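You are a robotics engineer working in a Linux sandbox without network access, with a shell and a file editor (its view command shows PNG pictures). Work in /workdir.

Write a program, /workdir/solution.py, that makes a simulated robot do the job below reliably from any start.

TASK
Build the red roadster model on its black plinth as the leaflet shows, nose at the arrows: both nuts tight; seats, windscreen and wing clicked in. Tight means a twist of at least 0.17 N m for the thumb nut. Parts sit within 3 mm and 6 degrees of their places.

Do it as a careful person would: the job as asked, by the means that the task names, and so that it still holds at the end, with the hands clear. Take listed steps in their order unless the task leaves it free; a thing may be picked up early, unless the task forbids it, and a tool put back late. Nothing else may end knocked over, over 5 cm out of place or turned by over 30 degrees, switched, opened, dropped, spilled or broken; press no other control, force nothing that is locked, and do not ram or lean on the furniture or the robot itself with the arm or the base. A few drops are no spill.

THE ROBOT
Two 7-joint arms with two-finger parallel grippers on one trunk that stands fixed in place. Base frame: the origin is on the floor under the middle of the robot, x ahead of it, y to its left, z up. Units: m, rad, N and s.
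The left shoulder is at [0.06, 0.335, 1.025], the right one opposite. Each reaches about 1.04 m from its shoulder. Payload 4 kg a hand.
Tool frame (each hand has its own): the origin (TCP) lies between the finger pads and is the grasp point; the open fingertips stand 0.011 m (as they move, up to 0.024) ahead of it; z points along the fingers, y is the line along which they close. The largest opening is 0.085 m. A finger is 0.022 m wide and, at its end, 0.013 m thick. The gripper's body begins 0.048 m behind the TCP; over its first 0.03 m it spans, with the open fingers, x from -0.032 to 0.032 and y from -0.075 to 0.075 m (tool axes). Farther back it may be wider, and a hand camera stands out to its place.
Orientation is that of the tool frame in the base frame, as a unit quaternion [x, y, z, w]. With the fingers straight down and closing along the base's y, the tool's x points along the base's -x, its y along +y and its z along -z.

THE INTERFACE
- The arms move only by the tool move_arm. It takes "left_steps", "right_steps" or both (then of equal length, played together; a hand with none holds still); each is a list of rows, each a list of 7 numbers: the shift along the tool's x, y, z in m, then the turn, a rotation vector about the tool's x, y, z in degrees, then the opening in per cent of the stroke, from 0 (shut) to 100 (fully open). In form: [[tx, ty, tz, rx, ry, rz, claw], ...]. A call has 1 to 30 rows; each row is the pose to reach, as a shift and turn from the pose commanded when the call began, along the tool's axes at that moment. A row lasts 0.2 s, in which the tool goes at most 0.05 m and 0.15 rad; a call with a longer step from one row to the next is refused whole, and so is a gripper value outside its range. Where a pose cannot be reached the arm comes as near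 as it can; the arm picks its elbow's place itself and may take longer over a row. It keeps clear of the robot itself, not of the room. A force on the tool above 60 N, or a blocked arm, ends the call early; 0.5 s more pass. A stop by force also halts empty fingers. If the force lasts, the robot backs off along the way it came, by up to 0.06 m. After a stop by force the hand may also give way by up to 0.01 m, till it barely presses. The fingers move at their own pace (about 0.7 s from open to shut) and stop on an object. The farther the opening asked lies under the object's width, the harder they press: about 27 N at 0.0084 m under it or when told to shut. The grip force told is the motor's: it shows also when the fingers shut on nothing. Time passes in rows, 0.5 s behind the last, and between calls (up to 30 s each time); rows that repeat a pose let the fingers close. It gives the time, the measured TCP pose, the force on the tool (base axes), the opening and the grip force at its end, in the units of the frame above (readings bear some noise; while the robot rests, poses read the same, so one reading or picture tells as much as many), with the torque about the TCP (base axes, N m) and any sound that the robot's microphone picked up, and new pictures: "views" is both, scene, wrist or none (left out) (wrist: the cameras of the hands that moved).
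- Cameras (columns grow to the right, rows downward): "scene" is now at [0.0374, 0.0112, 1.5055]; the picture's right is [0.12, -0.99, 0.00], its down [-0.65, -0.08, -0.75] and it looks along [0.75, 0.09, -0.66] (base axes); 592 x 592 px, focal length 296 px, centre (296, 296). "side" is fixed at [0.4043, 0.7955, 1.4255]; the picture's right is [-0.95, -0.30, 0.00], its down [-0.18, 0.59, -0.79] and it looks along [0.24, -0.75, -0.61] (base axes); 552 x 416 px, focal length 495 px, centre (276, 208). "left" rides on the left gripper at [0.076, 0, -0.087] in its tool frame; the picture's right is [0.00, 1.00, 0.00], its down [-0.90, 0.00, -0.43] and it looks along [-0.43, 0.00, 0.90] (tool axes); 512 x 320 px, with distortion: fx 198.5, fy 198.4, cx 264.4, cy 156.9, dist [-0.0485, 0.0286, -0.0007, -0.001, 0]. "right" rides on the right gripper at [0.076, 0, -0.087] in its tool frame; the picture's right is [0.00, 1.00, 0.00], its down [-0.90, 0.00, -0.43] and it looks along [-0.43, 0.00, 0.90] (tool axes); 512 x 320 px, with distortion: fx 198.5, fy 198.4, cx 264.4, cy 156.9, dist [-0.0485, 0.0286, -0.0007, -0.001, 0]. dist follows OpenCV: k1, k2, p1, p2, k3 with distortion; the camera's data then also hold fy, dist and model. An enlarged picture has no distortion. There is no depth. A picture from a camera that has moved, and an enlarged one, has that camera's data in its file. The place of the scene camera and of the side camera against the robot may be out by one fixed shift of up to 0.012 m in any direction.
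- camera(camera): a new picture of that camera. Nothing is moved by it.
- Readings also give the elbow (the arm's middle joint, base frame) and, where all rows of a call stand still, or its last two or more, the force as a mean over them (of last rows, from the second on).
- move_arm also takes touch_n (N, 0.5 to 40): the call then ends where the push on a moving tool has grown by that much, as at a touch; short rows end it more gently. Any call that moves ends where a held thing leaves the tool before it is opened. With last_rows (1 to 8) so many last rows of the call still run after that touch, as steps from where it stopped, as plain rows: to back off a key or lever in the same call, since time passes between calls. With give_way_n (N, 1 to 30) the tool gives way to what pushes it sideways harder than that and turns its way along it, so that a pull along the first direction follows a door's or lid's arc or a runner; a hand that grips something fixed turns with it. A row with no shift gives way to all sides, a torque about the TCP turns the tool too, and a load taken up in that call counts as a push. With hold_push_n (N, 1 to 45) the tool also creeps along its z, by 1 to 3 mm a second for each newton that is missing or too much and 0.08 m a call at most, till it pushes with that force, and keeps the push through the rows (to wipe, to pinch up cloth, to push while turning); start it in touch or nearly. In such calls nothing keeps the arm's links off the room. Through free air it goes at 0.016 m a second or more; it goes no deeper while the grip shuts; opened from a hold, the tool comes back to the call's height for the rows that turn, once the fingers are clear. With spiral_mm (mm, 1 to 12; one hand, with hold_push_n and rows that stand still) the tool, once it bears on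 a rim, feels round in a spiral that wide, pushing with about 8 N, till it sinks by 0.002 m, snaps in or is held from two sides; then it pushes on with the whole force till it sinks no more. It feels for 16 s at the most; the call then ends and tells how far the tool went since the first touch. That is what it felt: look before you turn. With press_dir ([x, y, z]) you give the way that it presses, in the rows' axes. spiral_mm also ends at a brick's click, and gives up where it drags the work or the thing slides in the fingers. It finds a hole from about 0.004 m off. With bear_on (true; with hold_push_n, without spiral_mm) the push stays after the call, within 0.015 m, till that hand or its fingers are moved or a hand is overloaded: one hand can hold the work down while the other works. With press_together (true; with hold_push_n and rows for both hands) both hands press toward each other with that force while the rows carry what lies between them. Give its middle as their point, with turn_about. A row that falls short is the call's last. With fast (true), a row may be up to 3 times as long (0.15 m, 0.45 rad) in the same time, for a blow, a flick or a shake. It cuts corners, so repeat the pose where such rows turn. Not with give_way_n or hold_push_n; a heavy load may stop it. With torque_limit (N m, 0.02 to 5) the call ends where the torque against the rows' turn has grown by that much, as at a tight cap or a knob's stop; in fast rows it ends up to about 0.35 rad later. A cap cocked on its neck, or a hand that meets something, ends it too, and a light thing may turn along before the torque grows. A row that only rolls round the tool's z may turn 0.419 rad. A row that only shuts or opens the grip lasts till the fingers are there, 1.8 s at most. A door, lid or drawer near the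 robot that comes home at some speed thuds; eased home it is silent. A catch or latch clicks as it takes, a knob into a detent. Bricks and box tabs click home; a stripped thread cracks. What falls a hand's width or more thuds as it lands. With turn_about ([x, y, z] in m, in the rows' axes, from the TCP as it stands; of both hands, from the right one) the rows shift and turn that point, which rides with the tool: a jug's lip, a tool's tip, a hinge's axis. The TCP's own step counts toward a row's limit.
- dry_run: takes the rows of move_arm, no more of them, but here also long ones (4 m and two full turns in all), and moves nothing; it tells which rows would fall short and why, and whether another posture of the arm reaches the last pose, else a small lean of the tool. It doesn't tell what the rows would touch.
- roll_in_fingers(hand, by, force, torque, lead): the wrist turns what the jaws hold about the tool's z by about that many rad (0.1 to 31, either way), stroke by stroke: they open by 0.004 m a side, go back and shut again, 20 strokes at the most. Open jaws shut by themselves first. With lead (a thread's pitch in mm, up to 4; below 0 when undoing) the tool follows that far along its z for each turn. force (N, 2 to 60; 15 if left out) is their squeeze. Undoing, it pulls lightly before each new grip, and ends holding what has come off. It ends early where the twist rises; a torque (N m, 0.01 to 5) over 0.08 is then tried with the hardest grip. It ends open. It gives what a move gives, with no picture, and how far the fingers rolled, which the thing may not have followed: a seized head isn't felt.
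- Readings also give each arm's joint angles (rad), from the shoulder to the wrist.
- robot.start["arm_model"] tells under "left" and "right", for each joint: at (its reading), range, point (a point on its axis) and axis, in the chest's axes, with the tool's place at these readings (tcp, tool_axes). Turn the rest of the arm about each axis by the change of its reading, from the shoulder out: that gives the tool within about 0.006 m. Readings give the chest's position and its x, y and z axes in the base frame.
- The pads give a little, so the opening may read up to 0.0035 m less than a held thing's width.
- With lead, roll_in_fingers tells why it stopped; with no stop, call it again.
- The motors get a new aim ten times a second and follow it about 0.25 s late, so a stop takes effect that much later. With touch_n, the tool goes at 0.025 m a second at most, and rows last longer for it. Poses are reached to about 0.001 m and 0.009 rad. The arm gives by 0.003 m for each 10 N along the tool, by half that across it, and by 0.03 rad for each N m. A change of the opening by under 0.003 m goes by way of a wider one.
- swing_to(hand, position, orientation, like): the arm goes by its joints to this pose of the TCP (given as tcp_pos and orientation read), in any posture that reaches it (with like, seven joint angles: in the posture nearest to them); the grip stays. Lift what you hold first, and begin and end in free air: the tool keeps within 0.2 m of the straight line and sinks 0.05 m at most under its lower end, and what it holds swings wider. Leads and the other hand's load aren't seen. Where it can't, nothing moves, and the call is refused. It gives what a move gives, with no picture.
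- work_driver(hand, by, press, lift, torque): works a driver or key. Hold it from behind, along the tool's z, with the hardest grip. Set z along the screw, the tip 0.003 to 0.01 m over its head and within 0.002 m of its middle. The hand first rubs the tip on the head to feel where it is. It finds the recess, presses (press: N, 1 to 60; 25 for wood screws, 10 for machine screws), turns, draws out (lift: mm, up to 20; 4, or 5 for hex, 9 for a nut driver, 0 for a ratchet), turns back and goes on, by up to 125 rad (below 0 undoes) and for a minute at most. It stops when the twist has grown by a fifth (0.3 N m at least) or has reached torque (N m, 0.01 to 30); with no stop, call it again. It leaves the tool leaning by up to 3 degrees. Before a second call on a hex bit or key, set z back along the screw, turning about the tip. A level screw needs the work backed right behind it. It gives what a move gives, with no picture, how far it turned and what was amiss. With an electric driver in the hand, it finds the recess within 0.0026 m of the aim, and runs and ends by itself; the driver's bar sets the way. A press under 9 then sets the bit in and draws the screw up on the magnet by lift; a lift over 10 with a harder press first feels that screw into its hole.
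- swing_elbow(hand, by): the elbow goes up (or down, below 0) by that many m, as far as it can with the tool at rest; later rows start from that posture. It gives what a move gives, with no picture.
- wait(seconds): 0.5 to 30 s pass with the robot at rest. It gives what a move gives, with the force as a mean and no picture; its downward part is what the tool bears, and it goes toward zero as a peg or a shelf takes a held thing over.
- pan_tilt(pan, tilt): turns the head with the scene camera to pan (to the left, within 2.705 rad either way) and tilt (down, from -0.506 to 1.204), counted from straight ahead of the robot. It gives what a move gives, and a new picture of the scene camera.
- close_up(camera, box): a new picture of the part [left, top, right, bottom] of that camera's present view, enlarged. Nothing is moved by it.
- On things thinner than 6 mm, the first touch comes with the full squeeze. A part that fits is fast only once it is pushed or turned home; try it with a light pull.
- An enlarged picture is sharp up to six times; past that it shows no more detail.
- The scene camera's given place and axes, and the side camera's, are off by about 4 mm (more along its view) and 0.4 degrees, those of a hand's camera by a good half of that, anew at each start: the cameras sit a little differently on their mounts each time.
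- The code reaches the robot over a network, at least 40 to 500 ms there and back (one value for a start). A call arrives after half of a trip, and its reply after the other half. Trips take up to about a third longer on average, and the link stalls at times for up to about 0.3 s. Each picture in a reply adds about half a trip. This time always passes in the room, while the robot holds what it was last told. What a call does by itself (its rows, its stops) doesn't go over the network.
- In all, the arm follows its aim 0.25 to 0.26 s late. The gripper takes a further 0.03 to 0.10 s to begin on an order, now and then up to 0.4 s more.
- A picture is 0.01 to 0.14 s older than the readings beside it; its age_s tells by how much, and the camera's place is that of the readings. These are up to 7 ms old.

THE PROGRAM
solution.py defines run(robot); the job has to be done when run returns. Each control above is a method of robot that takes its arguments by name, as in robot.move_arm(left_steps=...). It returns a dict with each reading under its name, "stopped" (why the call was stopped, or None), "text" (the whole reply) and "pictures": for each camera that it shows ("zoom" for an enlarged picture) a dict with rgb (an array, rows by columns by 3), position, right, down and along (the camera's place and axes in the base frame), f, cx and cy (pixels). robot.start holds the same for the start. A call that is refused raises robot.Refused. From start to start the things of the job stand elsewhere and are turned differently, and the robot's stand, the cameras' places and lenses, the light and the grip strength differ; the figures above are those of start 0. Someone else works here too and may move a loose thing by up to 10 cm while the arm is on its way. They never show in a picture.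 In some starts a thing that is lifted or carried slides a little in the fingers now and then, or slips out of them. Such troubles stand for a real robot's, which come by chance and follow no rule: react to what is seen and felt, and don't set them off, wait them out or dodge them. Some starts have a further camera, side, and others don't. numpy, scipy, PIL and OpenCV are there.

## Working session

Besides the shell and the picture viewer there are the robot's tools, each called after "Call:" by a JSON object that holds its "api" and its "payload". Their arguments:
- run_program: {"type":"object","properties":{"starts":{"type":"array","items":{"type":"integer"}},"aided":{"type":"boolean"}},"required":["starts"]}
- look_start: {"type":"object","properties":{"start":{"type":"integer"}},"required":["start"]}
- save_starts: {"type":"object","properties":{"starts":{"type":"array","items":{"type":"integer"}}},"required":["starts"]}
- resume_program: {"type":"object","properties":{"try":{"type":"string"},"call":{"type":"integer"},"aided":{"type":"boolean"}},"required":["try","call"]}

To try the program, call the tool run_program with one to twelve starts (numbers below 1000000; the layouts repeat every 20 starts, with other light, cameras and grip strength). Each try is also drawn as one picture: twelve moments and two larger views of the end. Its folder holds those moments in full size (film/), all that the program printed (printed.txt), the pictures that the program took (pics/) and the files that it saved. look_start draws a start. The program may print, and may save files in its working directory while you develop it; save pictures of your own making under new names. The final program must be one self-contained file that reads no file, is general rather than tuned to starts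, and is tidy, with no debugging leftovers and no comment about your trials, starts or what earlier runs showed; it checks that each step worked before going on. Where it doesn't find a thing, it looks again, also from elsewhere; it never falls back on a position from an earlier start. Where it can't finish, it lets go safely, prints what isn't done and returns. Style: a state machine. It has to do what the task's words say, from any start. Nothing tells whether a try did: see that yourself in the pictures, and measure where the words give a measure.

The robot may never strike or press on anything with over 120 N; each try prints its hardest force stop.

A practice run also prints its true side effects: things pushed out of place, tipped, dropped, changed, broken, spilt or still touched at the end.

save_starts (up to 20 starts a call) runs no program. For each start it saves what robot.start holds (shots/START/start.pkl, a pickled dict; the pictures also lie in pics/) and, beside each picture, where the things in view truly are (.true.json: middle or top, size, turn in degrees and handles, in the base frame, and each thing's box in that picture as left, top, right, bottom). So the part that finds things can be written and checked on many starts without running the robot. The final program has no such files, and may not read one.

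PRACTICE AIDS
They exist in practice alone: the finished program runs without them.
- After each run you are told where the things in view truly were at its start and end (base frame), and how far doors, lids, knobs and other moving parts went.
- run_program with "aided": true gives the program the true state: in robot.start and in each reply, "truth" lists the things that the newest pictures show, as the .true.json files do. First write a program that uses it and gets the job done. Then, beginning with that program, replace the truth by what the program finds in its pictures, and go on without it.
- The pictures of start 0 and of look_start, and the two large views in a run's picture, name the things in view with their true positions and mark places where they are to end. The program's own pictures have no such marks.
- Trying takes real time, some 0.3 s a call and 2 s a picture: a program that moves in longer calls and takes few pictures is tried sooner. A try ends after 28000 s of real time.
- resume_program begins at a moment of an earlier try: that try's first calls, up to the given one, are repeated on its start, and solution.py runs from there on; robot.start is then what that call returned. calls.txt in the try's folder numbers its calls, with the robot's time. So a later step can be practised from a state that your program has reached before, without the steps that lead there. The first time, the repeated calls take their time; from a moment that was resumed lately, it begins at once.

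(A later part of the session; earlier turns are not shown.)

```bash
cd /workdir && ls -la src dev runs | head -100 && wc -l src/* solution.py
```

```text
dev:
total 160
drwxr-xr-x 4 agent agent  4096 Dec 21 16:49 .
drwxr-xr-x 8 agent agent  4096 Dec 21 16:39 ..
drwxr-xr-x 2 agent agent  4096 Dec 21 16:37 __pycache__
-rw-r--r-- 1 agent agent  5481 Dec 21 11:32 asm1.py
-rw-r--r-- 1 agent agent  9488 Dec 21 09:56 b_parts_0.tpl
-rw-r--r-- 1 agent agent  5600 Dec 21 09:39 base.py
-rw-r--r-- 1 agent agent   519 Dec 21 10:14 build.py
-rw-r--r-- 1 agent agent 13433 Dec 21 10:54 c_vision_old.py
-rw-r--r-- 1 agent agent   224 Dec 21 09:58 cal0.npy
-rw-r--r-- 1 agent agent  2828 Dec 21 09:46 cal0.py
-rw-r--r-- 1 agent agent   224 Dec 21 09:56 cal0_old.npy
-rw-r--r-- 1 agent agent  2257 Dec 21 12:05 exp1.py
-rw-r--r-- 1 agent agent  1089 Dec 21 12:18 exp2.py
-rw-r--r-- 1 agent agent  7722 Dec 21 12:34 exp3.py
-rw-r--r-- 1 agent agent  1918 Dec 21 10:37 fine.py
-rw-r--r-- 1 agent agent   634 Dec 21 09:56 gfit.py
-rw-r--r-- 1 agent agent  1578 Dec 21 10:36 load.py
-rw-r--r-- 1 agent agent  5961 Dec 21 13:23 log.py
-rw-r--r-- 1 agent agent   638 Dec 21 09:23 mont.py
-rw-r--r-- 1 agent agent  1409 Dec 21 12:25 off.py
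-rw-r--r-- 1 agent agent  1717 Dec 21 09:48 ortho.py
-rw-r--r-- 1 agent agent  6804 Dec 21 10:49 pfit.py
-rw-r--r-- 1 agent agent  1607 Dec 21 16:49 plan2.py
-rw-r--r-- 1 agent agent  1149 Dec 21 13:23 short.py
-rw-r--r-- 1 agent agent   404 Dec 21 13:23 sl.py
drwxr-xr-x 2 agent agent  4096 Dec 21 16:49 src_v3
-rw-r--r-- 1 agent agent  1822 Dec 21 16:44 stats.py
-rw-r--r-- 1 agent agent   187 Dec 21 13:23 sub.py
-rw-r--r-- 1 agent agent   350 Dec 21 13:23 tail.py
-rw-r--r-- 1 agent agent  3417 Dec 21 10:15 under.py

runs:
total 372
drwxr-xr-x 37 agent agent  4096 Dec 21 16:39 .
drwxr-xr-x  8 agent agent  4096 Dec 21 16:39 ..
drwxr-xr-x  2 agent agent  4096 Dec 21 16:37 002_start0
drwxr-xr-x  2 agent agent  4096 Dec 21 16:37 003_start0
drwxr-xr-x  2 agent agent  4096 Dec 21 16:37 004_start0
drwxr-xr-x  2 agent agent  4096 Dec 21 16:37 005_start0
drwxr-xr-x  2 agent agent 12288 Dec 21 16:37 006_start0
drwxr-xr-x  2 agent agent  4096 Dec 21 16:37 007_start1
drwxr-xr-x  2 agent agent  4096 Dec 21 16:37 007_start2
drwxr-xr-x  2 agent agent  4096 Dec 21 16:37 007_start3
drwxr-xr-x  2 agent agent  4096 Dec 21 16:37 008_start0
drwxr-xr-x  2 agent agent  4096 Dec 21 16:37 008_start1
drwxr-xr-x  2 agent agent 12288 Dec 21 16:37 008_start2
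drwxr-xr-x  2 agent agent 12288 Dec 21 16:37 008_start3
drwxr-xr-x  2 agent agent  4096 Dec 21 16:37 009_start2
drwxr-xr-x  2 agent agent  4096 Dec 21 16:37 010_start2
drwxr-xr-x  2 agent agent  4096 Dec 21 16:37 011_start2
drwxr-xr-x  2 agent agent  4096 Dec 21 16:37 012_start2
drwxr-xr-x  2 agent agent  4096 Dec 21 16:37 012_start3
drwxr-xr-x  2 agent agent  4096 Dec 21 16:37 013_start2
drwxr-xr-x  2 agent agent  4096 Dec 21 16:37 013_start3
drwxr-xr-x  2 agent agent  4096 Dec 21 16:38 014_start2
drwxr-xr-x  2 agent agent  4096 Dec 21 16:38 014_start3
drwxr-xr-x  2 agent agent  4096 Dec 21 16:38 014_start4
drwxr-xr-x  2 agent agent  4096 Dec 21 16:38 014_start5
drwxr-xr-x  2 agent agent  4096 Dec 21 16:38 014_start6
drwxr-xr-x  2 agent agent  4096 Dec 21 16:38 014_start7
drwxr-xr-x  2 agent agent 12288 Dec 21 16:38 015_start2
drwxr-xr-x  2 agent agent 12288 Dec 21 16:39 015_start3
drwxr-xr-x  2 agent agent 36864 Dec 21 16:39 016_start100
drwxr-xr-x  2 agent agent 32768 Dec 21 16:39 016_start101
drwxr-xr-x  2 agent agent 24576 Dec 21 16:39 016_start102
drwxr-xr-x  2 agent agent 20480 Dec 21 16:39 016_start103
drwxr-xr-x  2 agent agent 20480 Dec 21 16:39 016_start104
drwxr-xr-x  2 agent agent 24576 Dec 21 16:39 016_start105
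drwxr-xr-x  2 agent agent 20480 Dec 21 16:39 016_start106
drwxr-xr-x  2 agent agent 20480 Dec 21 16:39 016_start107

src:
total 136
drwxr-xr-x 2 agent agent  4096 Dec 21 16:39 .
drwxr-xr-x 8 agent agent  4096 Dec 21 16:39 ..
-rw-r--r-- 1 agent agent 12659 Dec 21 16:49 a_geometry.py
-rw-r--r-- 1 agent agent 12099 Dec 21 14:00 b_parts.tpl
-rw-r--r-- 1 agent agent 14031 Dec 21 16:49 c_vision.py
-rw-r--r-- 1 agent agent 11364 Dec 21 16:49 d_robot.py
-rw-r--r-- 1 agent agent  9067 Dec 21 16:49 e_kit.py
-rw-r--r-- 1 agent agent  9737 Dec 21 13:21 f_search.py
-rw-r--r-- 1 agent agent 13228 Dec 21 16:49 g_work.py
-rw-r--r-- 1 agent agent 15901 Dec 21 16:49 h_eyes.py
-rw-r--r-- 1 agent agent 14583 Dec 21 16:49 i_job.py
   290 src/a_geometry.py
   233 src/b_parts.tpl
   276 src/c_vision.py
   255 src/d_robot.py
   197 src/e_kit.py
   185 src/f_search.py
   253 src/g_work.py
   301 src/h_eyes.py
   334 src/i_job.py
  2416 solution.py
  4740 total
```

```bash
cd /workdir && cat src/a_geometry.py src/b_parts.tpl
```

```text
"""Builds the roadster model on its plinth.

Every part is known by its shape alone. The head camera proposes where a part lies, a hand
camera measures it by fitting the shape's edges, and the same fit tells how the part sits in
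the fingers, where its place on the car is, and whether it has arrived there.

Lengths are in mm and angles in degrees. A pose is a 4 x 4 matrix. The frame of every part is
that of the car: x to the nose, y to the car's left, z up.
"""
import collections
import enum
import functools
import itertools
from dataclasses import dataclass, field, replace

import cv2
import numpy as np
from scipy.ndimage import distance_transform_edt, maximum_filter
from scipy.spatial import ConvexHull
from scipy.spatial.transform import Rotation

# ---------------------------------------------------------------------------------------------
# Poses
# ---------------------------------------------------------------------------------------------

UP = np.array([0.0, 0.0, 1.0])


def unit(v):
    v = np.asarray(v, float)
    return v / np.maximum(np.linalg.norm(v, axis=-1, keepdims=True), 1e-12)


def frame(axes, origin):
    pose = np.eye(4)
    pose[:3, :3], pose[:3, 3] = axes, origin
    return pose


def shift(x=0.0, y=0.0, z=0.0):
    return frame(np.eye(3), (x, y, z))


def turn(x=0.0, y=0.0, z=0.0):
    """The turn by a rotation vector."""
    return frame(cv2.Rodrigues(np.radians([x, y, z]))[0], (0, 0, 0))


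def step(six):
    """The pose that shifts by six[:3] and turns by the rotation vector six[3:]."""
    return shift(*six[:3]) @ turn(*six[3:])


def as_step(pose):
    return np.r_[pose[:3, 3], Rotation.from_matrix(pose[:3, :3]).as_rotvec(degrees=True)]


def inverse(pose):
    return np.linalg.inv(pose)


def carry(pose, points):
    return np.asarray(points, float) @ pose[:3, :3].T + pose[:3, 3]


def apart(a, b, at=(0, 0, 0)):
    """How far two poses of a thing differ: mm at its point `at`, and degrees."""
    return (float(np.linalg.norm(carry(a, at) - carry(b, at))),
            float(np.linalg.norm(as_step(inverse(a) @ b)[3:])))


def heading(v):
    return float(np.degrees(np.arctan2(v[1], v[0])))


# ---------------------------------------------------------------------------------------------
# Shapes
# ---------------------------------------------------------------------------------------------

RED, DARK, GREY, ORANGE, BROWN, CHROME, WOOD = range(7)


class Solid:
    """A convex body: the hull of some points, grown all round by a radius."""

    def __init__(self, points, colour, radius=0.0):
        self.points, self.colour, self.radius = np.array(points, float), colour, radius

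    def hull(self):
        """The bounding planes, and the edges as (corner, corner, normal, normal)."""
        hull = ConvexHull(self.points)
        normals, edges = hull.equations[:, :3], []
        for face, (corners, neighbours) in enumerate(zip(hull.simplices, hull.neighbors)):
            for k, other in enumerate(neighbours):
                if face < other and normals[face] @ normals[other] < 0.99999:
                    edges.append((corners[k - 1], corners[k - 2], normals[face], normals[other]))
        keep = np.unique(hull.equations.round(4), axis=0, return_index=True)[1]
        return hull.equations[keep] - [0, 0, 0, self.radius], edges


class Mark:
    """A line drawn on a surface, or the rim of a hole in it."""

    def __init__(self, points, normal=UP):
        self.points, self.normal = np.array(points, float), np.array(normal, float)


def box(x0, x1, y0, y1, z0, z1, colour, radius=0.0):
    spans = [(min(a, b) + radius, max(a, b) - radius) for a, b in ((x0, x1), (y0, y1), (z0, z1))]
    return Solid(list(itertools.product(*spans)), colour, radius)


def circle(centre, radius, axis=2, n=24):
    angles = np.linspace(0, 2 * np.pi, n + 1)
    points = np.tile(np.array(centre, float), (n + 1, 1))
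    points[:, axis - 2] += radius * np.cos(angles)
    points[:, axis - 1] += radius * np.sin(angles)
    return points


def lathe(centre, axis, rings, colour, n=24):
    """A turned body; rings are (place along the axis, radius)."""
    return Solid(np.vstack([circle(centre + at * np.eye(3)[axis], radius, axis, n)[1:]
                            for at, radius in rings]), colour)


def loft(sections, colour):
    return [Solid(np.vstack(pair), colour) for pair in zip(sections, sections[1:])]


def tube(path, radius, colour):
    """A round rod, bent in one plane."""
    path = np.array(path, float)
    legs = unit(np.diff(path, axis=0))
    normal = unit(np.cross(legs[0], legs[1]))
    before, after = np.vstack([legs[:1], legs]), np.vstack([legs, legs[-1:]])
    mitres = np.cross(normal, before + after) / (1 + (before * after).sum(1, keepdims=True))
    ring = circle((0, 0, 0), radius, n=14)[1:]
    return loft([at + ring[:, :1] * normal + ring[:, 1:2] * mitre
                 for at, mitre in zip(path, mitres)], colour)


def outline(x0, x1, y0, y1, z0, z1=None):
    z1 = z0 if z1 is None else z1
    return Mark([(x0, y0, z0), (x1, y0, z1), (x1, y1, z1), (x0, y1, z0), (x0, y0, z0)])


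class Shape:
    """Solids and marks, with points sampled along every edge that can show in a picture."""

    def __init__(self, solids, marks=(), spacing=1.5):
        self.solids, self.marks = solids, marks
        hulls = [solid.hull() for solid in solids]
        self.planes = np.vstack([planes for planes, _ in hulls])
        self.starts = np.cumsum([0] + [len(planes) for planes, _ in hulls[:-1]])
        lines, first = [], 0
        for solid, (_, edges) in zip(solids, hulls):
            lines += [(first + i, first + j, *n1, *n2, solid.radius, solid.colour, n1 @ n2 < 0.6)
                      for i, j, n1, n2 in edges]
            first += len(solid.points)
        for mark in marks:
            lines += [(first + i, first + i + 1, *mark.normal, *mark.normal, 0, CHROME, True)
                      for i in range(len(mark.points) - 1)]
            first += len(mark.points)
        points = np.vstack([piece.points for piece in (*solids, *marks)])
        lines = np.array(lines, float)
        ends = lines[:, :2].astype(int)
        lengths = np.linalg.norm(points[ends[:, 1]] - points[ends[:, 0]], axis=1)
        counts = np.where(lengths < 0.3, 0, np.ceil(lengths / spacing)).astype(int)
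        share = np.concatenate([(np.arange(n) + 0.5) / max(n, 1) for n in counts])[:, None]
        lines, ends = np.repeat(lines, counts, 0), np.repeat(ends, counts, 0)
        at = points[ends[:, 0]] * (1 - share) + points[ends[:, 1]] * share
        n1, n2, radius = lines[:, 2:5], lines[:, 5:8], lines[:, 8:9]
        bare = (np.all(n1 == n2, axis=1) | (np.minimum(self.gap(at + (radius + 0.4) * n1),
                                                       self.gap(at + (radius + 0.4) * n2)) > 0.3))
        self.ends, self.share, self.at = ends[bare], share[bare], at[bare]
        self.tangent = unit(points[self.ends[:, 1]] - points[self.ends[:, 0]])
        self.n1, self.n2, self.radius = n1[bare], n2[bare], radius[bare]
        self.colour, self.crease = lines[bare, 9].astype(int), lines[bare, 10] > 0
        self.skin = self.at + self.radius * unit(self.n1 + self.n2)
        self.hull = self.skin[ConvexHull(self.skin).vertices]
        self.centre, self.size = (self.hull.min(0) + self.hull.max(0)) / 2, np.ptp(self.hull, axis=0)
        self.no_edges = Edges(*np.zeros((6, 0)))
        self.bounds = self.around(0)

    def core(self):
        """Points inside the shape, each as far as can be from those before it."""
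        inner = []
        for solid in self.solids:
            corners, middle = solid.points[::len(solid.points) // 16 + 1], solid.points.mean(axis=0)
            inner += [0.4 * (a + b) + 0.2 * middle for a in corners for b in corners]
        inner, chosen = np.array(inner), []
        distances = np.linalg.norm(inner - self.centre, axis=1)
        for _ in range(40):
            chosen.append(inner[distances.argmax()])
            distances = np.minimum(distances, np.linalg.norm(inner - chosen[-1], axis=1))
        return np.array(chosen)

    def around(self, margin):
        """The corners of a box that leaves a margin round the shape."""
        return self.centre + (self.size / 2 + margin) * list(itertools.product((-1, 1), repeat=3))

    def gap(self, points):
        """About how far each point is from the shape; below zero inside it."""
        heights = points @ self.planes[:, :3].T + self.planes[:, 3]
        return np.maximum.reduceat(heights, self.starts, axis=1).min(axis=1)

    def hides(self, points, eye):
        """Whether the shape lies between each point and the eye."""
        rays = eye - points
        aside = np.linalg.norm(np.cross(unit(rays), self.centre - eye), axis=1)
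        hidden = aside < np.linalg.norm(self.size) / 2
        if not hidden.any():
            return hidden
        height = points[hidden] @ self.planes[:, :3].T + self.planes[:, 3]
        slope = rays[hidden] @ self.planes[:, :3].T
        slope[np.abs(slope) < 1e-9] = 1e-9
        cross = -height / slope
        enter = np.maximum.reduceat(np.where(slope < 0, cross, 0.0), self.starts, axis=1)
        leave = np.minimum.reduceat(np.where(slope > 0, cross, 1.0), self.starts, axis=1)
        hidden[hidden] = (enter < leave).any(axis=1)
        return hidden

    def edges_seen(self, pose, eye, screens=(), most=10000):
        """The edge points that an eye sees of the shape at a pose; screens are (shape, pose)."""
        eye = carry(inverse(pose), eye)
        sight = unit(eye - self.at)
        facing1, facing2 = (self.n1 * sight).sum(1), (self.n2 * sight).sum(1)
        rim = facing1 * facing2 < 0
        index = np.flatnonzero(rim | (self.crease & (np.minimum(facing1, facing2) > 0.12)))
        index = index[::len(index) // most + 1]
        rim, sight, tangent = rim[index], sight[index], self.tangent[index]
        mean = unit(self.n1[index] + self.n2[index])
        across = np.cross(tangent, sight)
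        seen = np.linalg.norm(across, axis=1) > 0.25
        across = unit(across) * np.sign((across * mean).sum(1, keepdims=True))
        outward = np.where(rim[:, None], across, mean)
        points = self.at[index] + self.radius[index] * outward
        probes = points + outward * (0.3 + 0.5 * self.radius[index]) + 0.3 * sight
        seen[seen] = ~self.hides(probes[seen], eye)
        for shape, place in screens:
            into = inverse(place) @ pose
            if shape is not self or np.linalg.norm(carry(into, self.centre) - self.centre) > 20:
                seen[seen] = ~shape.hides(carry(into, probes[seen]), carry(into, eye))
        weight = np.where(rim, 1.0, 0.6 / (1 + 3 * self.radius[index, 0]))
        return Edges(index, points, tangent, outward, rim, weight).pick(seen)

    def information(self, pose, eye, screens):
        """How firmly the edges that an eye sees hold the shape's pose, as a 6 x 6 matrix."""
        edges = self.edges_seen(pose, eye, screens)
        sights = edges.points - carry(inverse(pose), eye)
        across = unit(np.cross(edges.tangent, sights))
        rates = np.c_[across, np.cross(edges.points - self.centre, across) / self.size.max()]
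        nearness = 300 / np.maximum(np.linalg.norm(sights, axis=1), 250)
        return (rates.T * edges.weight * nearness ** 2) @ rates


def clearance(one, pose, other, other_pose, enough=10.0):
    """About how far two shapes are from each other, up to `enough`; below zero if they overlap."""
    least = enough
    between = np.linalg.norm(carry(pose, one.centre) - carry(other_pose, other.centre))
    if between > (np.linalg.norm(one.size) + np.linalg.norm(other.size)) / 2 + enough:
        return least
    for a, b, into in ((one, other, inverse(other_pose) @ pose), (other, one, inverse(pose) @ other_pose)):
        points = carry(into, a.skin)
        points = points[np.all(np.abs(points - b.centre) < b.size / 2 + enough, axis=1)]
        if len(points):
            least = min(least, b.gap(points).min())
    return float(least)


def overlap(one, pose, other, other_pose, error):
    """Whether two shapes share more room than an error of so many mm can explain."""
    gap = clearance(one, pose, other, other_pose)
    shared = gap < 1 and np.mean(other.gap(carry(inverse(other_pose) @ pose, one.core)) < 0.7)
    return gap < -error or shared > error / 12


@dataclass
class Edges:
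    index: np.ndarray
    points: np.ndarray
    tangent: np.ndarray
    outward: np.ndarray
    rim: np.ndarray
    weight: np.ndarray

    def pick(self, which):
        return Edges(*(values[which] for values in vars(self).values()))


# ---------------------------------------------------------------------------------------------
# The kit
# ---------------------------------------------------------------------------------------------

def plinth_shape():
    length, width, stud, collar, collar_top = $159.59, $71.54, $66.92, $10.85, $6.09
    shank, thread, top = $2.92, $2.97, $71.19
    base, tip, middle, half = $130.79, $155.27, $58.04, $10.2
    solids = [box(-length, length, -width, width, -12, 0, DARK, 0.8)]
    for x in (-stud, stud):
        solids += [lathe((x, 0, 0), 2, [(0, collar), (collar_top, collar)], DARK),
                   lathe((x, 0, 0), 2, [(collar_top, shank), (56, shank)], CHROME),
                   lathe((x, 0, 0), 2, [(56, thread), (top - 1.5, thread), (top, 1.7)], CHROME)]
    arrows = [Mark([(base, y - half, 0), (tip, y, 0), (base, y + half, 0), (base, y - half, 0)])
              for y in (-middle, middle)]
    return Shape(solids, arrows, spacing=2.0)


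def pin(x, y, z0, z1, radius):
    return lathe((x, y, 0), 2, [(z0, radius), (z1 - 1.5, radius), (z1, radius - 1.3)], CHROME, 12)


def rib(x0, x1, y0, y1, top):
    return Solid(np.vstack([box(x0, x1, y0, y1, 4, top - 1.2, GREY).points,
                            box(x0 + 1.2, x1 - 1.2, y0 + 1.2, y1 - 1.2, 4, top, GREY).points]), GREY)


def pan_shape():
    strip, sill, block, nose, deck, seat = $27.87, $53.8, $21.77, $27.34, $24.94, $24
    fork_in, fork_out, fork_top, hole = $22.42, $27.42, $23.09, $3.43
    solids = [box($-142.94, $142.77, -strip, strip, 0, 4, GREY, 0.4),
              box($-60.14, $61.52, -sill, sill, 0, 4, GREY, 0.4),
              box($34.66, $78.39, -block, block, 4, deck, GREY, 0.8),
              box($-76.12, $-42.29, -block, block, 4, deck, GREY, 0.8),
              box($115.47, $142.19, -nose, nose, 4, deck, DARK, 0.8),
              box($-142.83, $-102.15, -nose, nose, 4, deck, DARK, 0.8),
              pin($121.43, 0, deck, 31, 3), pin($-108.25, 0, deck, 31, 3),
              rib($-22.29, $6.92, -2.2, 2.2, $10.98)]
    for side in (1, -1):
        solids += [pin($49.55, side * $43.88, 4, $13.26, 3), pin($-51.2, side * $43.88, 4, $13.28, 3),
                   pin($26.59, side * $31.91, 4, $12.36, 2.4),
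                   rib($-25.25, $-9.33, side * seat - 4.2, side * seat + 4.2, $10.01)]
        for axle in ($91.41, $-88.11):
            y0, y1 = side * fork_in, side * fork_out
            solids += [box(axle - 7.6, axle + 7.6, y0, y1, 4, $13.65, GREY)]
            solids += [Solid([(axle + way * dx, y, z) for y in (y0, y1) for dx, z in
                              ((2.7, 12), (2.7, fork_top - 4), (5, fork_top), (7.6, fork_top),
                               (7.6, 12))], GREY) for way in (1, -1)]
    return Shape(solids, [Mark(circle((x, 0, deck), hole)) for x in ($66.49, $-67.2)], spacing=2.0)


def wheels_shape():
    inner, outer, tyre, bevel, sleeve, grip = $46.95, $61.91, $21.93, $2.01, $21.63, $5.92
    solids = [lathe((0, 0, 0), 1, [(-inner, 2.3), (inner, 2.3)], CHROME, 16),
              lathe((0, 0, 0), 1, [(-sleeve, grip - 2), (3 - sleeve, grip), (sleeve - 3, grip),
                                   (sleeve, grip - 2)], DARK, 16)]
    for side in (1, -1):
        rings = [(inner, tyre - bevel), (inner + 2, tyre), (outer - 2, tyre), (outer, tyre - bevel)]
        solids.append(lathe((0, 0, 0), 1, [(side * y, r) for y, r in rings], DARK, 40))
    return Shape(solids)


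def dashboard_shape():
    half, width, top, slot, gap = $6.88, $45.21, $42.87, $20.35, $2.28
    x, y, z = $-13, $23.97, $32.96
    solids = [box(-half, half, -width, width, 0, top, DARK, 1.2)]
    solids += tube(circle((x, y, z), $9.19, 0, 12), 1.3, ORANGE)
    return Shape(solids, [outline(-gap, gap, -slot, slot, top),
                          Mark(circle((-half, 0, $35.64), 3.2, 0, 12), (-1, 0, 0))])


def console_shape():
    half, width, high = $24.84, $5.87, $20.69
    profile = [(-half, 0), (half, 0), (half, high), ($15.59, high), (-half, $14.86)]
    x, z = $4.5, $23
    return Shape([Solid([(x, y, z) for x, z in profile for y in (-width, width)], DARK),
                  lathe((x, 0, z), 2, [(-2.1, 0.8), (-0.9, 2.1), (0.9, 2.1), (2.1, 0.8)], CHROME, 10)], spacing=1.0)


def seat_shape():
    width, back, head = $14.41, $14.32, $7.84
    return Shape([box($-16.2, $18.58, -width, width, 0, $10.57, ORANGE, 1.8),
                  box($-17.12, $-6.25, -back, back, 8, $41.38, ORANGE, 2.5),
                  box($-18.07, $-9.33, -head, head, 39, $52.42, ORANGE, 2.3)], spacing=1.0)


def panel(profile, width, crown):
    """A curved body panel from (x, height of its sides)."""
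    return loft([[(x, -width, 0), (x, width, 0)]
                 + [(x, k * width, z + crown * (1 - k * k)) for k in (-1, -0.5, 0, 0.5, 1)]
                 for x, z in profile], RED)


def bonnet_shape():
    profile = [($-58.43, $20.12), (-25, $22.09), (0, $23.2), (12, $21.43), (24, $20.47), (35, $15.26),
               (45, $9.17), ($51.79, $3.83)]
    x, radius, top = $-26, $12.92, $29.68
    return Shape(panel(profile, $27.91, $2.16) + [lathe((x, 0, 0), 2, [(15, radius), (top, radius)], RED)],
                 [Mark(circle((x, 0, top), $3.41))])


def deck_shape():
    profile = [($-51.18, $16.04), (-47, $20.1), (-42, $22.55), (-25, $25.13), (0, $26.87), (12, $26.81),
               (30, $24.44), ($52.52, $21.91)]
    x, radius, top = $26.57, $12.79, $29.77
    hoop_x, hoop_y, hoop_z, hoop_r, slot = $46.52, $19.96, $23.62, $2.88, $2.82
    marks = [Mark(circle((x, 0, top), $3.4)), outline($-41.56, $-24.97, -slot, slot, $24.98, $27.3)]
    marks += [Mark(circle((hoop_x, y, hoop_z), hoop_r, n=16)) for y in (-hoop_y, hoop_y)]
    return Shape(panel(profile, $27.96, $2.26) + [lathe((x, 0, 0), 2, [(15, radius), (top, radius)], RED)],
                 marks)


def nut_shape():
    radius, top = $12.04, $10.33
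    return Shape([lathe((0, 0, 0), 2, [(0, radius), (top, radius)], GREY, 32)],
                 [Mark(circle((0, 0, top), $3.4))], spacing=1.0)


def flank_shape(side):
    """side is 1 for the left flank and -1 for the right one."""
    inner, door, rear, front, arch, arch_z = 27.5, $45.97, $-42.21, $33.3, $25.56, $12.09
    axles = ($-89.14, $90.68)
    # x, underside, inner top, top, outermost y
    table = np.array([($-146.07, $3.73, $37.11, $38.36, $45.28), (-141, $3.29, $41.77, $43.05, $52.45),
                      (-133, $1.4, $44.39, $46.34, $56.98), (-115, 0, $46.31, $48.89, $61.2),
                      (-100, 0, $47.45, $53.5, $61.27), (-89, 0, $47.77, $52.33, $64.57),
                      (-75, 0, $46.87, $53.66, $60.81), (-63, 0, $45.01, $47.09, $61.09),
                      (-42, 0, $42.87, $44.6, $59.19), (-20, 0, 40, $41.39, $57.49), (0, 0, 40, $40.61, $56.81),
                      (18, 0, 40, $41.05, $57.33), (34, 0, $41.05, $42.77, $58), (66, 0, $42.73, $45.28, $60.09),
                      (80, 0, $43.58, $48.57, $60.93), (91, 0, $43.85, $48.69, $63.36),
                      (104, 0, $42.49, $45.66, $62.92), (117, 0, $39.24, $40.53, $59.49),
                      (128, $1.02, $35.55, $36.78, $56.11), (137, $2.82, $30.41, $32.25, $51.61),
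                      ($143.74, $4.03, $25.2, $24.98, $41.05)])
    tuck, low, high, ridge, shoulder_y, shoulder_z = $1.88, $0.18, $0.79, $0.62, $0.95, $0.86

    def section(x, wall, arched):
        under, inner_top, top, outer = (np.interp(x, table[:, 0], column) for column in table.T[1:])
        span, height = outer - inner, top - under
        points = [(outer - tuck, under), (outer, under + low * height), (outer, under + high * height),
                  (inner + shoulder_y * span, under + shoulder_z * height),
                  (inner + ridge * span, top), (wall, inner_top if wall == inner else top), (wall, under)]
        rise = arch_z + np.sqrt(max(arch ** 2 - min((x - a) ** 2 for a in axles), 0)) if arched else 0
        return [(x, side * y, max(z, rise)) for y, z in points]

    stations = table[:, 0]
    runs = [([*stations[:3], axles[0] - arch], inner, False), ([axles[0] + arch, rear], inner, False),
            ([rear, *stations[9:12], front], door, False), ([front, 50, axles[1] - arch], inner, False),
            ([axles[1] + arch, *stations[-3:]], inner, False)]
    runs += [(a - arch * np.cos(np.linspace(0, np.pi, 11)), inner, True) for a in axles]
    return Shape([solid for xs, wall, arched in runs
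                  for solid in loft([section(x, wall, arched) for x in xs], RED)], spacing=2.0)


def tab(half, width, z0, z1):
    """A flat peg, bevelled at its lower end."""
    return Solid(np.vstack([box(-half, half, -width, width, z0 + 1, z1, DARK).points,
                            box(1 - half, half - 1, 1 - width, width - 1, z0, z1, DARK).points]), DARK)


def windscreen_shape():
    """The origin is under the sill, above the middle of the tab."""
    back, front, width = $-4.42, $3.64, $44.59
    (x0, y0, z0), (x1, y1, z1) = ($-0.29, $43.8, $3.09), ($-17.34, $37.84, $25.84)
    corners = np.array([(x0, y0, z0), (x1, y1, z1), (x1, -y1, z1), (x0, -y0, z0)])
    glass = Solid(np.vstack([corners - (0.5, 0, 0), corners + (0.5, 0, 0)]), DARK)
    inside = corners - (0, 1.15, 0) * np.sign(corners) - np.outer((0, 1, 1, 0), (-0.66, 0, 0.88))
    faces = np.array([(0.8, 0, 0.6), (-0.8, 0, -0.6)])
    return Shape([box(back, front, -width, width, 0, $2.77, DARK, 0.3), glass,
                  *tube(corners, $1.1, DARK), tab($1.93, $19.85, $-9.95, 0)],
                 [Mark(inside + 0.7 * face, face) for face in faces])


def wing_shape():
    """The origin is on the top of the blade."""
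    chord, span, plate, outer = $10.84, $48.29, $12.73, $50.13
    solids = [box(-chord, chord, -span, span, $-4.01, 0, DARK, 1.7), tab($7.84, $2.48, $-29.09, -3)]
    solids += [box(-plate, plate, side * (outer - 2.2), side * outer, $-8.24, $3.7, RED, 0.9)
               for side in (1, -1)]
    return Shape(solids)


def hoop_shape():
    """The origin is in the middle of the top bar."""
    half, bend = $20.05, $8.35
    quarter = [(half - bend * (1 - np.sin(a)), -bend * (1 - np.cos(a)))
               for a in np.linspace(0, np.pi / 2, 5)] + [(half, $-35.2)]
    path = [(0, -y, z) for y, z in quarter[::-1]] + [(0, y, z) for y, z in quarter]
    return Shape(tube(path, $2.35, CHROME), spacing=1.0)


def hoop_stand_shape():
    half, width, top, hole = $7.86, $29.95, $12.18, $20.12
    return Shape([box(-half, half, -width, width, 0, top, BROWN, 0.5)],
                 [Mark(circle((0, y, top), 2.9, n=16)) for y in (-hole, hole)])


def windscreen_stand_shape():
    half, width, top = $10.78, $21.99, $9.75
    return Shape([box(-half, half, -width, width, 0, top, BROWN, 0.5)])


def wing_stand_shape():
    half, width, top = $15.01, $11.95, $12.39
    return Shape([box(-half, half, -width, width, 0, top, BROWN, 0.5)])


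def fingertip(opening):
    """How far the fingers' ends stand ahead of the TCP."""
    return np.sqrt(57.5 ** 2 - (opening / 2 - 5.5) ** 2) - 33


@functools.cache
def fingers_shape(opening):
    """The two fingers with their links, in the tool frame."""
    pad, tip = opening / 2, fingertip(opening)
    lug = -0.31 * opening - tip
    links = [(11, [(0, 0), (11, 0), (14, -20), (14, -38), (0, -38)]),
             (8, [(7, -36), (32, -42), (32, -57), (5, -50)]),
             (8, [(28, lug), (37, lug), (37, -80), (28, -80)]),
             (20, [(1, -42), (13, -38), (25, -57), (62 - pad, -80 - tip), (7 - pad, -80 - tip)])]
    return Shape([Solid([(x, side * (pad + y), tip + z) for x in (-half, half) for y, z in corners], DARK)
                  for side in (1, -1) for half, corners in links], spacing=2.5)


@functools.cache
def palm_shape():
    """The gripper's body with its camera and the wrist, in the tool frame."""
    return Shape([box(-38, 38, -42, 42, -150, -62, DARK), box(-20, 20, -65, 65, -110, -72, DARK),
                  box(30, 100, -16, 16, -125, -78, DARK), box(-58, -30, -20, 20, -145, -98, DARK),
                  box(30, 78, -50, 50, -195, -145, GREY),
                  lathe((0, 0, 0), 2, [(-350, 50), (-150, 50)], GREY, 8)], spacing=6.0)
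```

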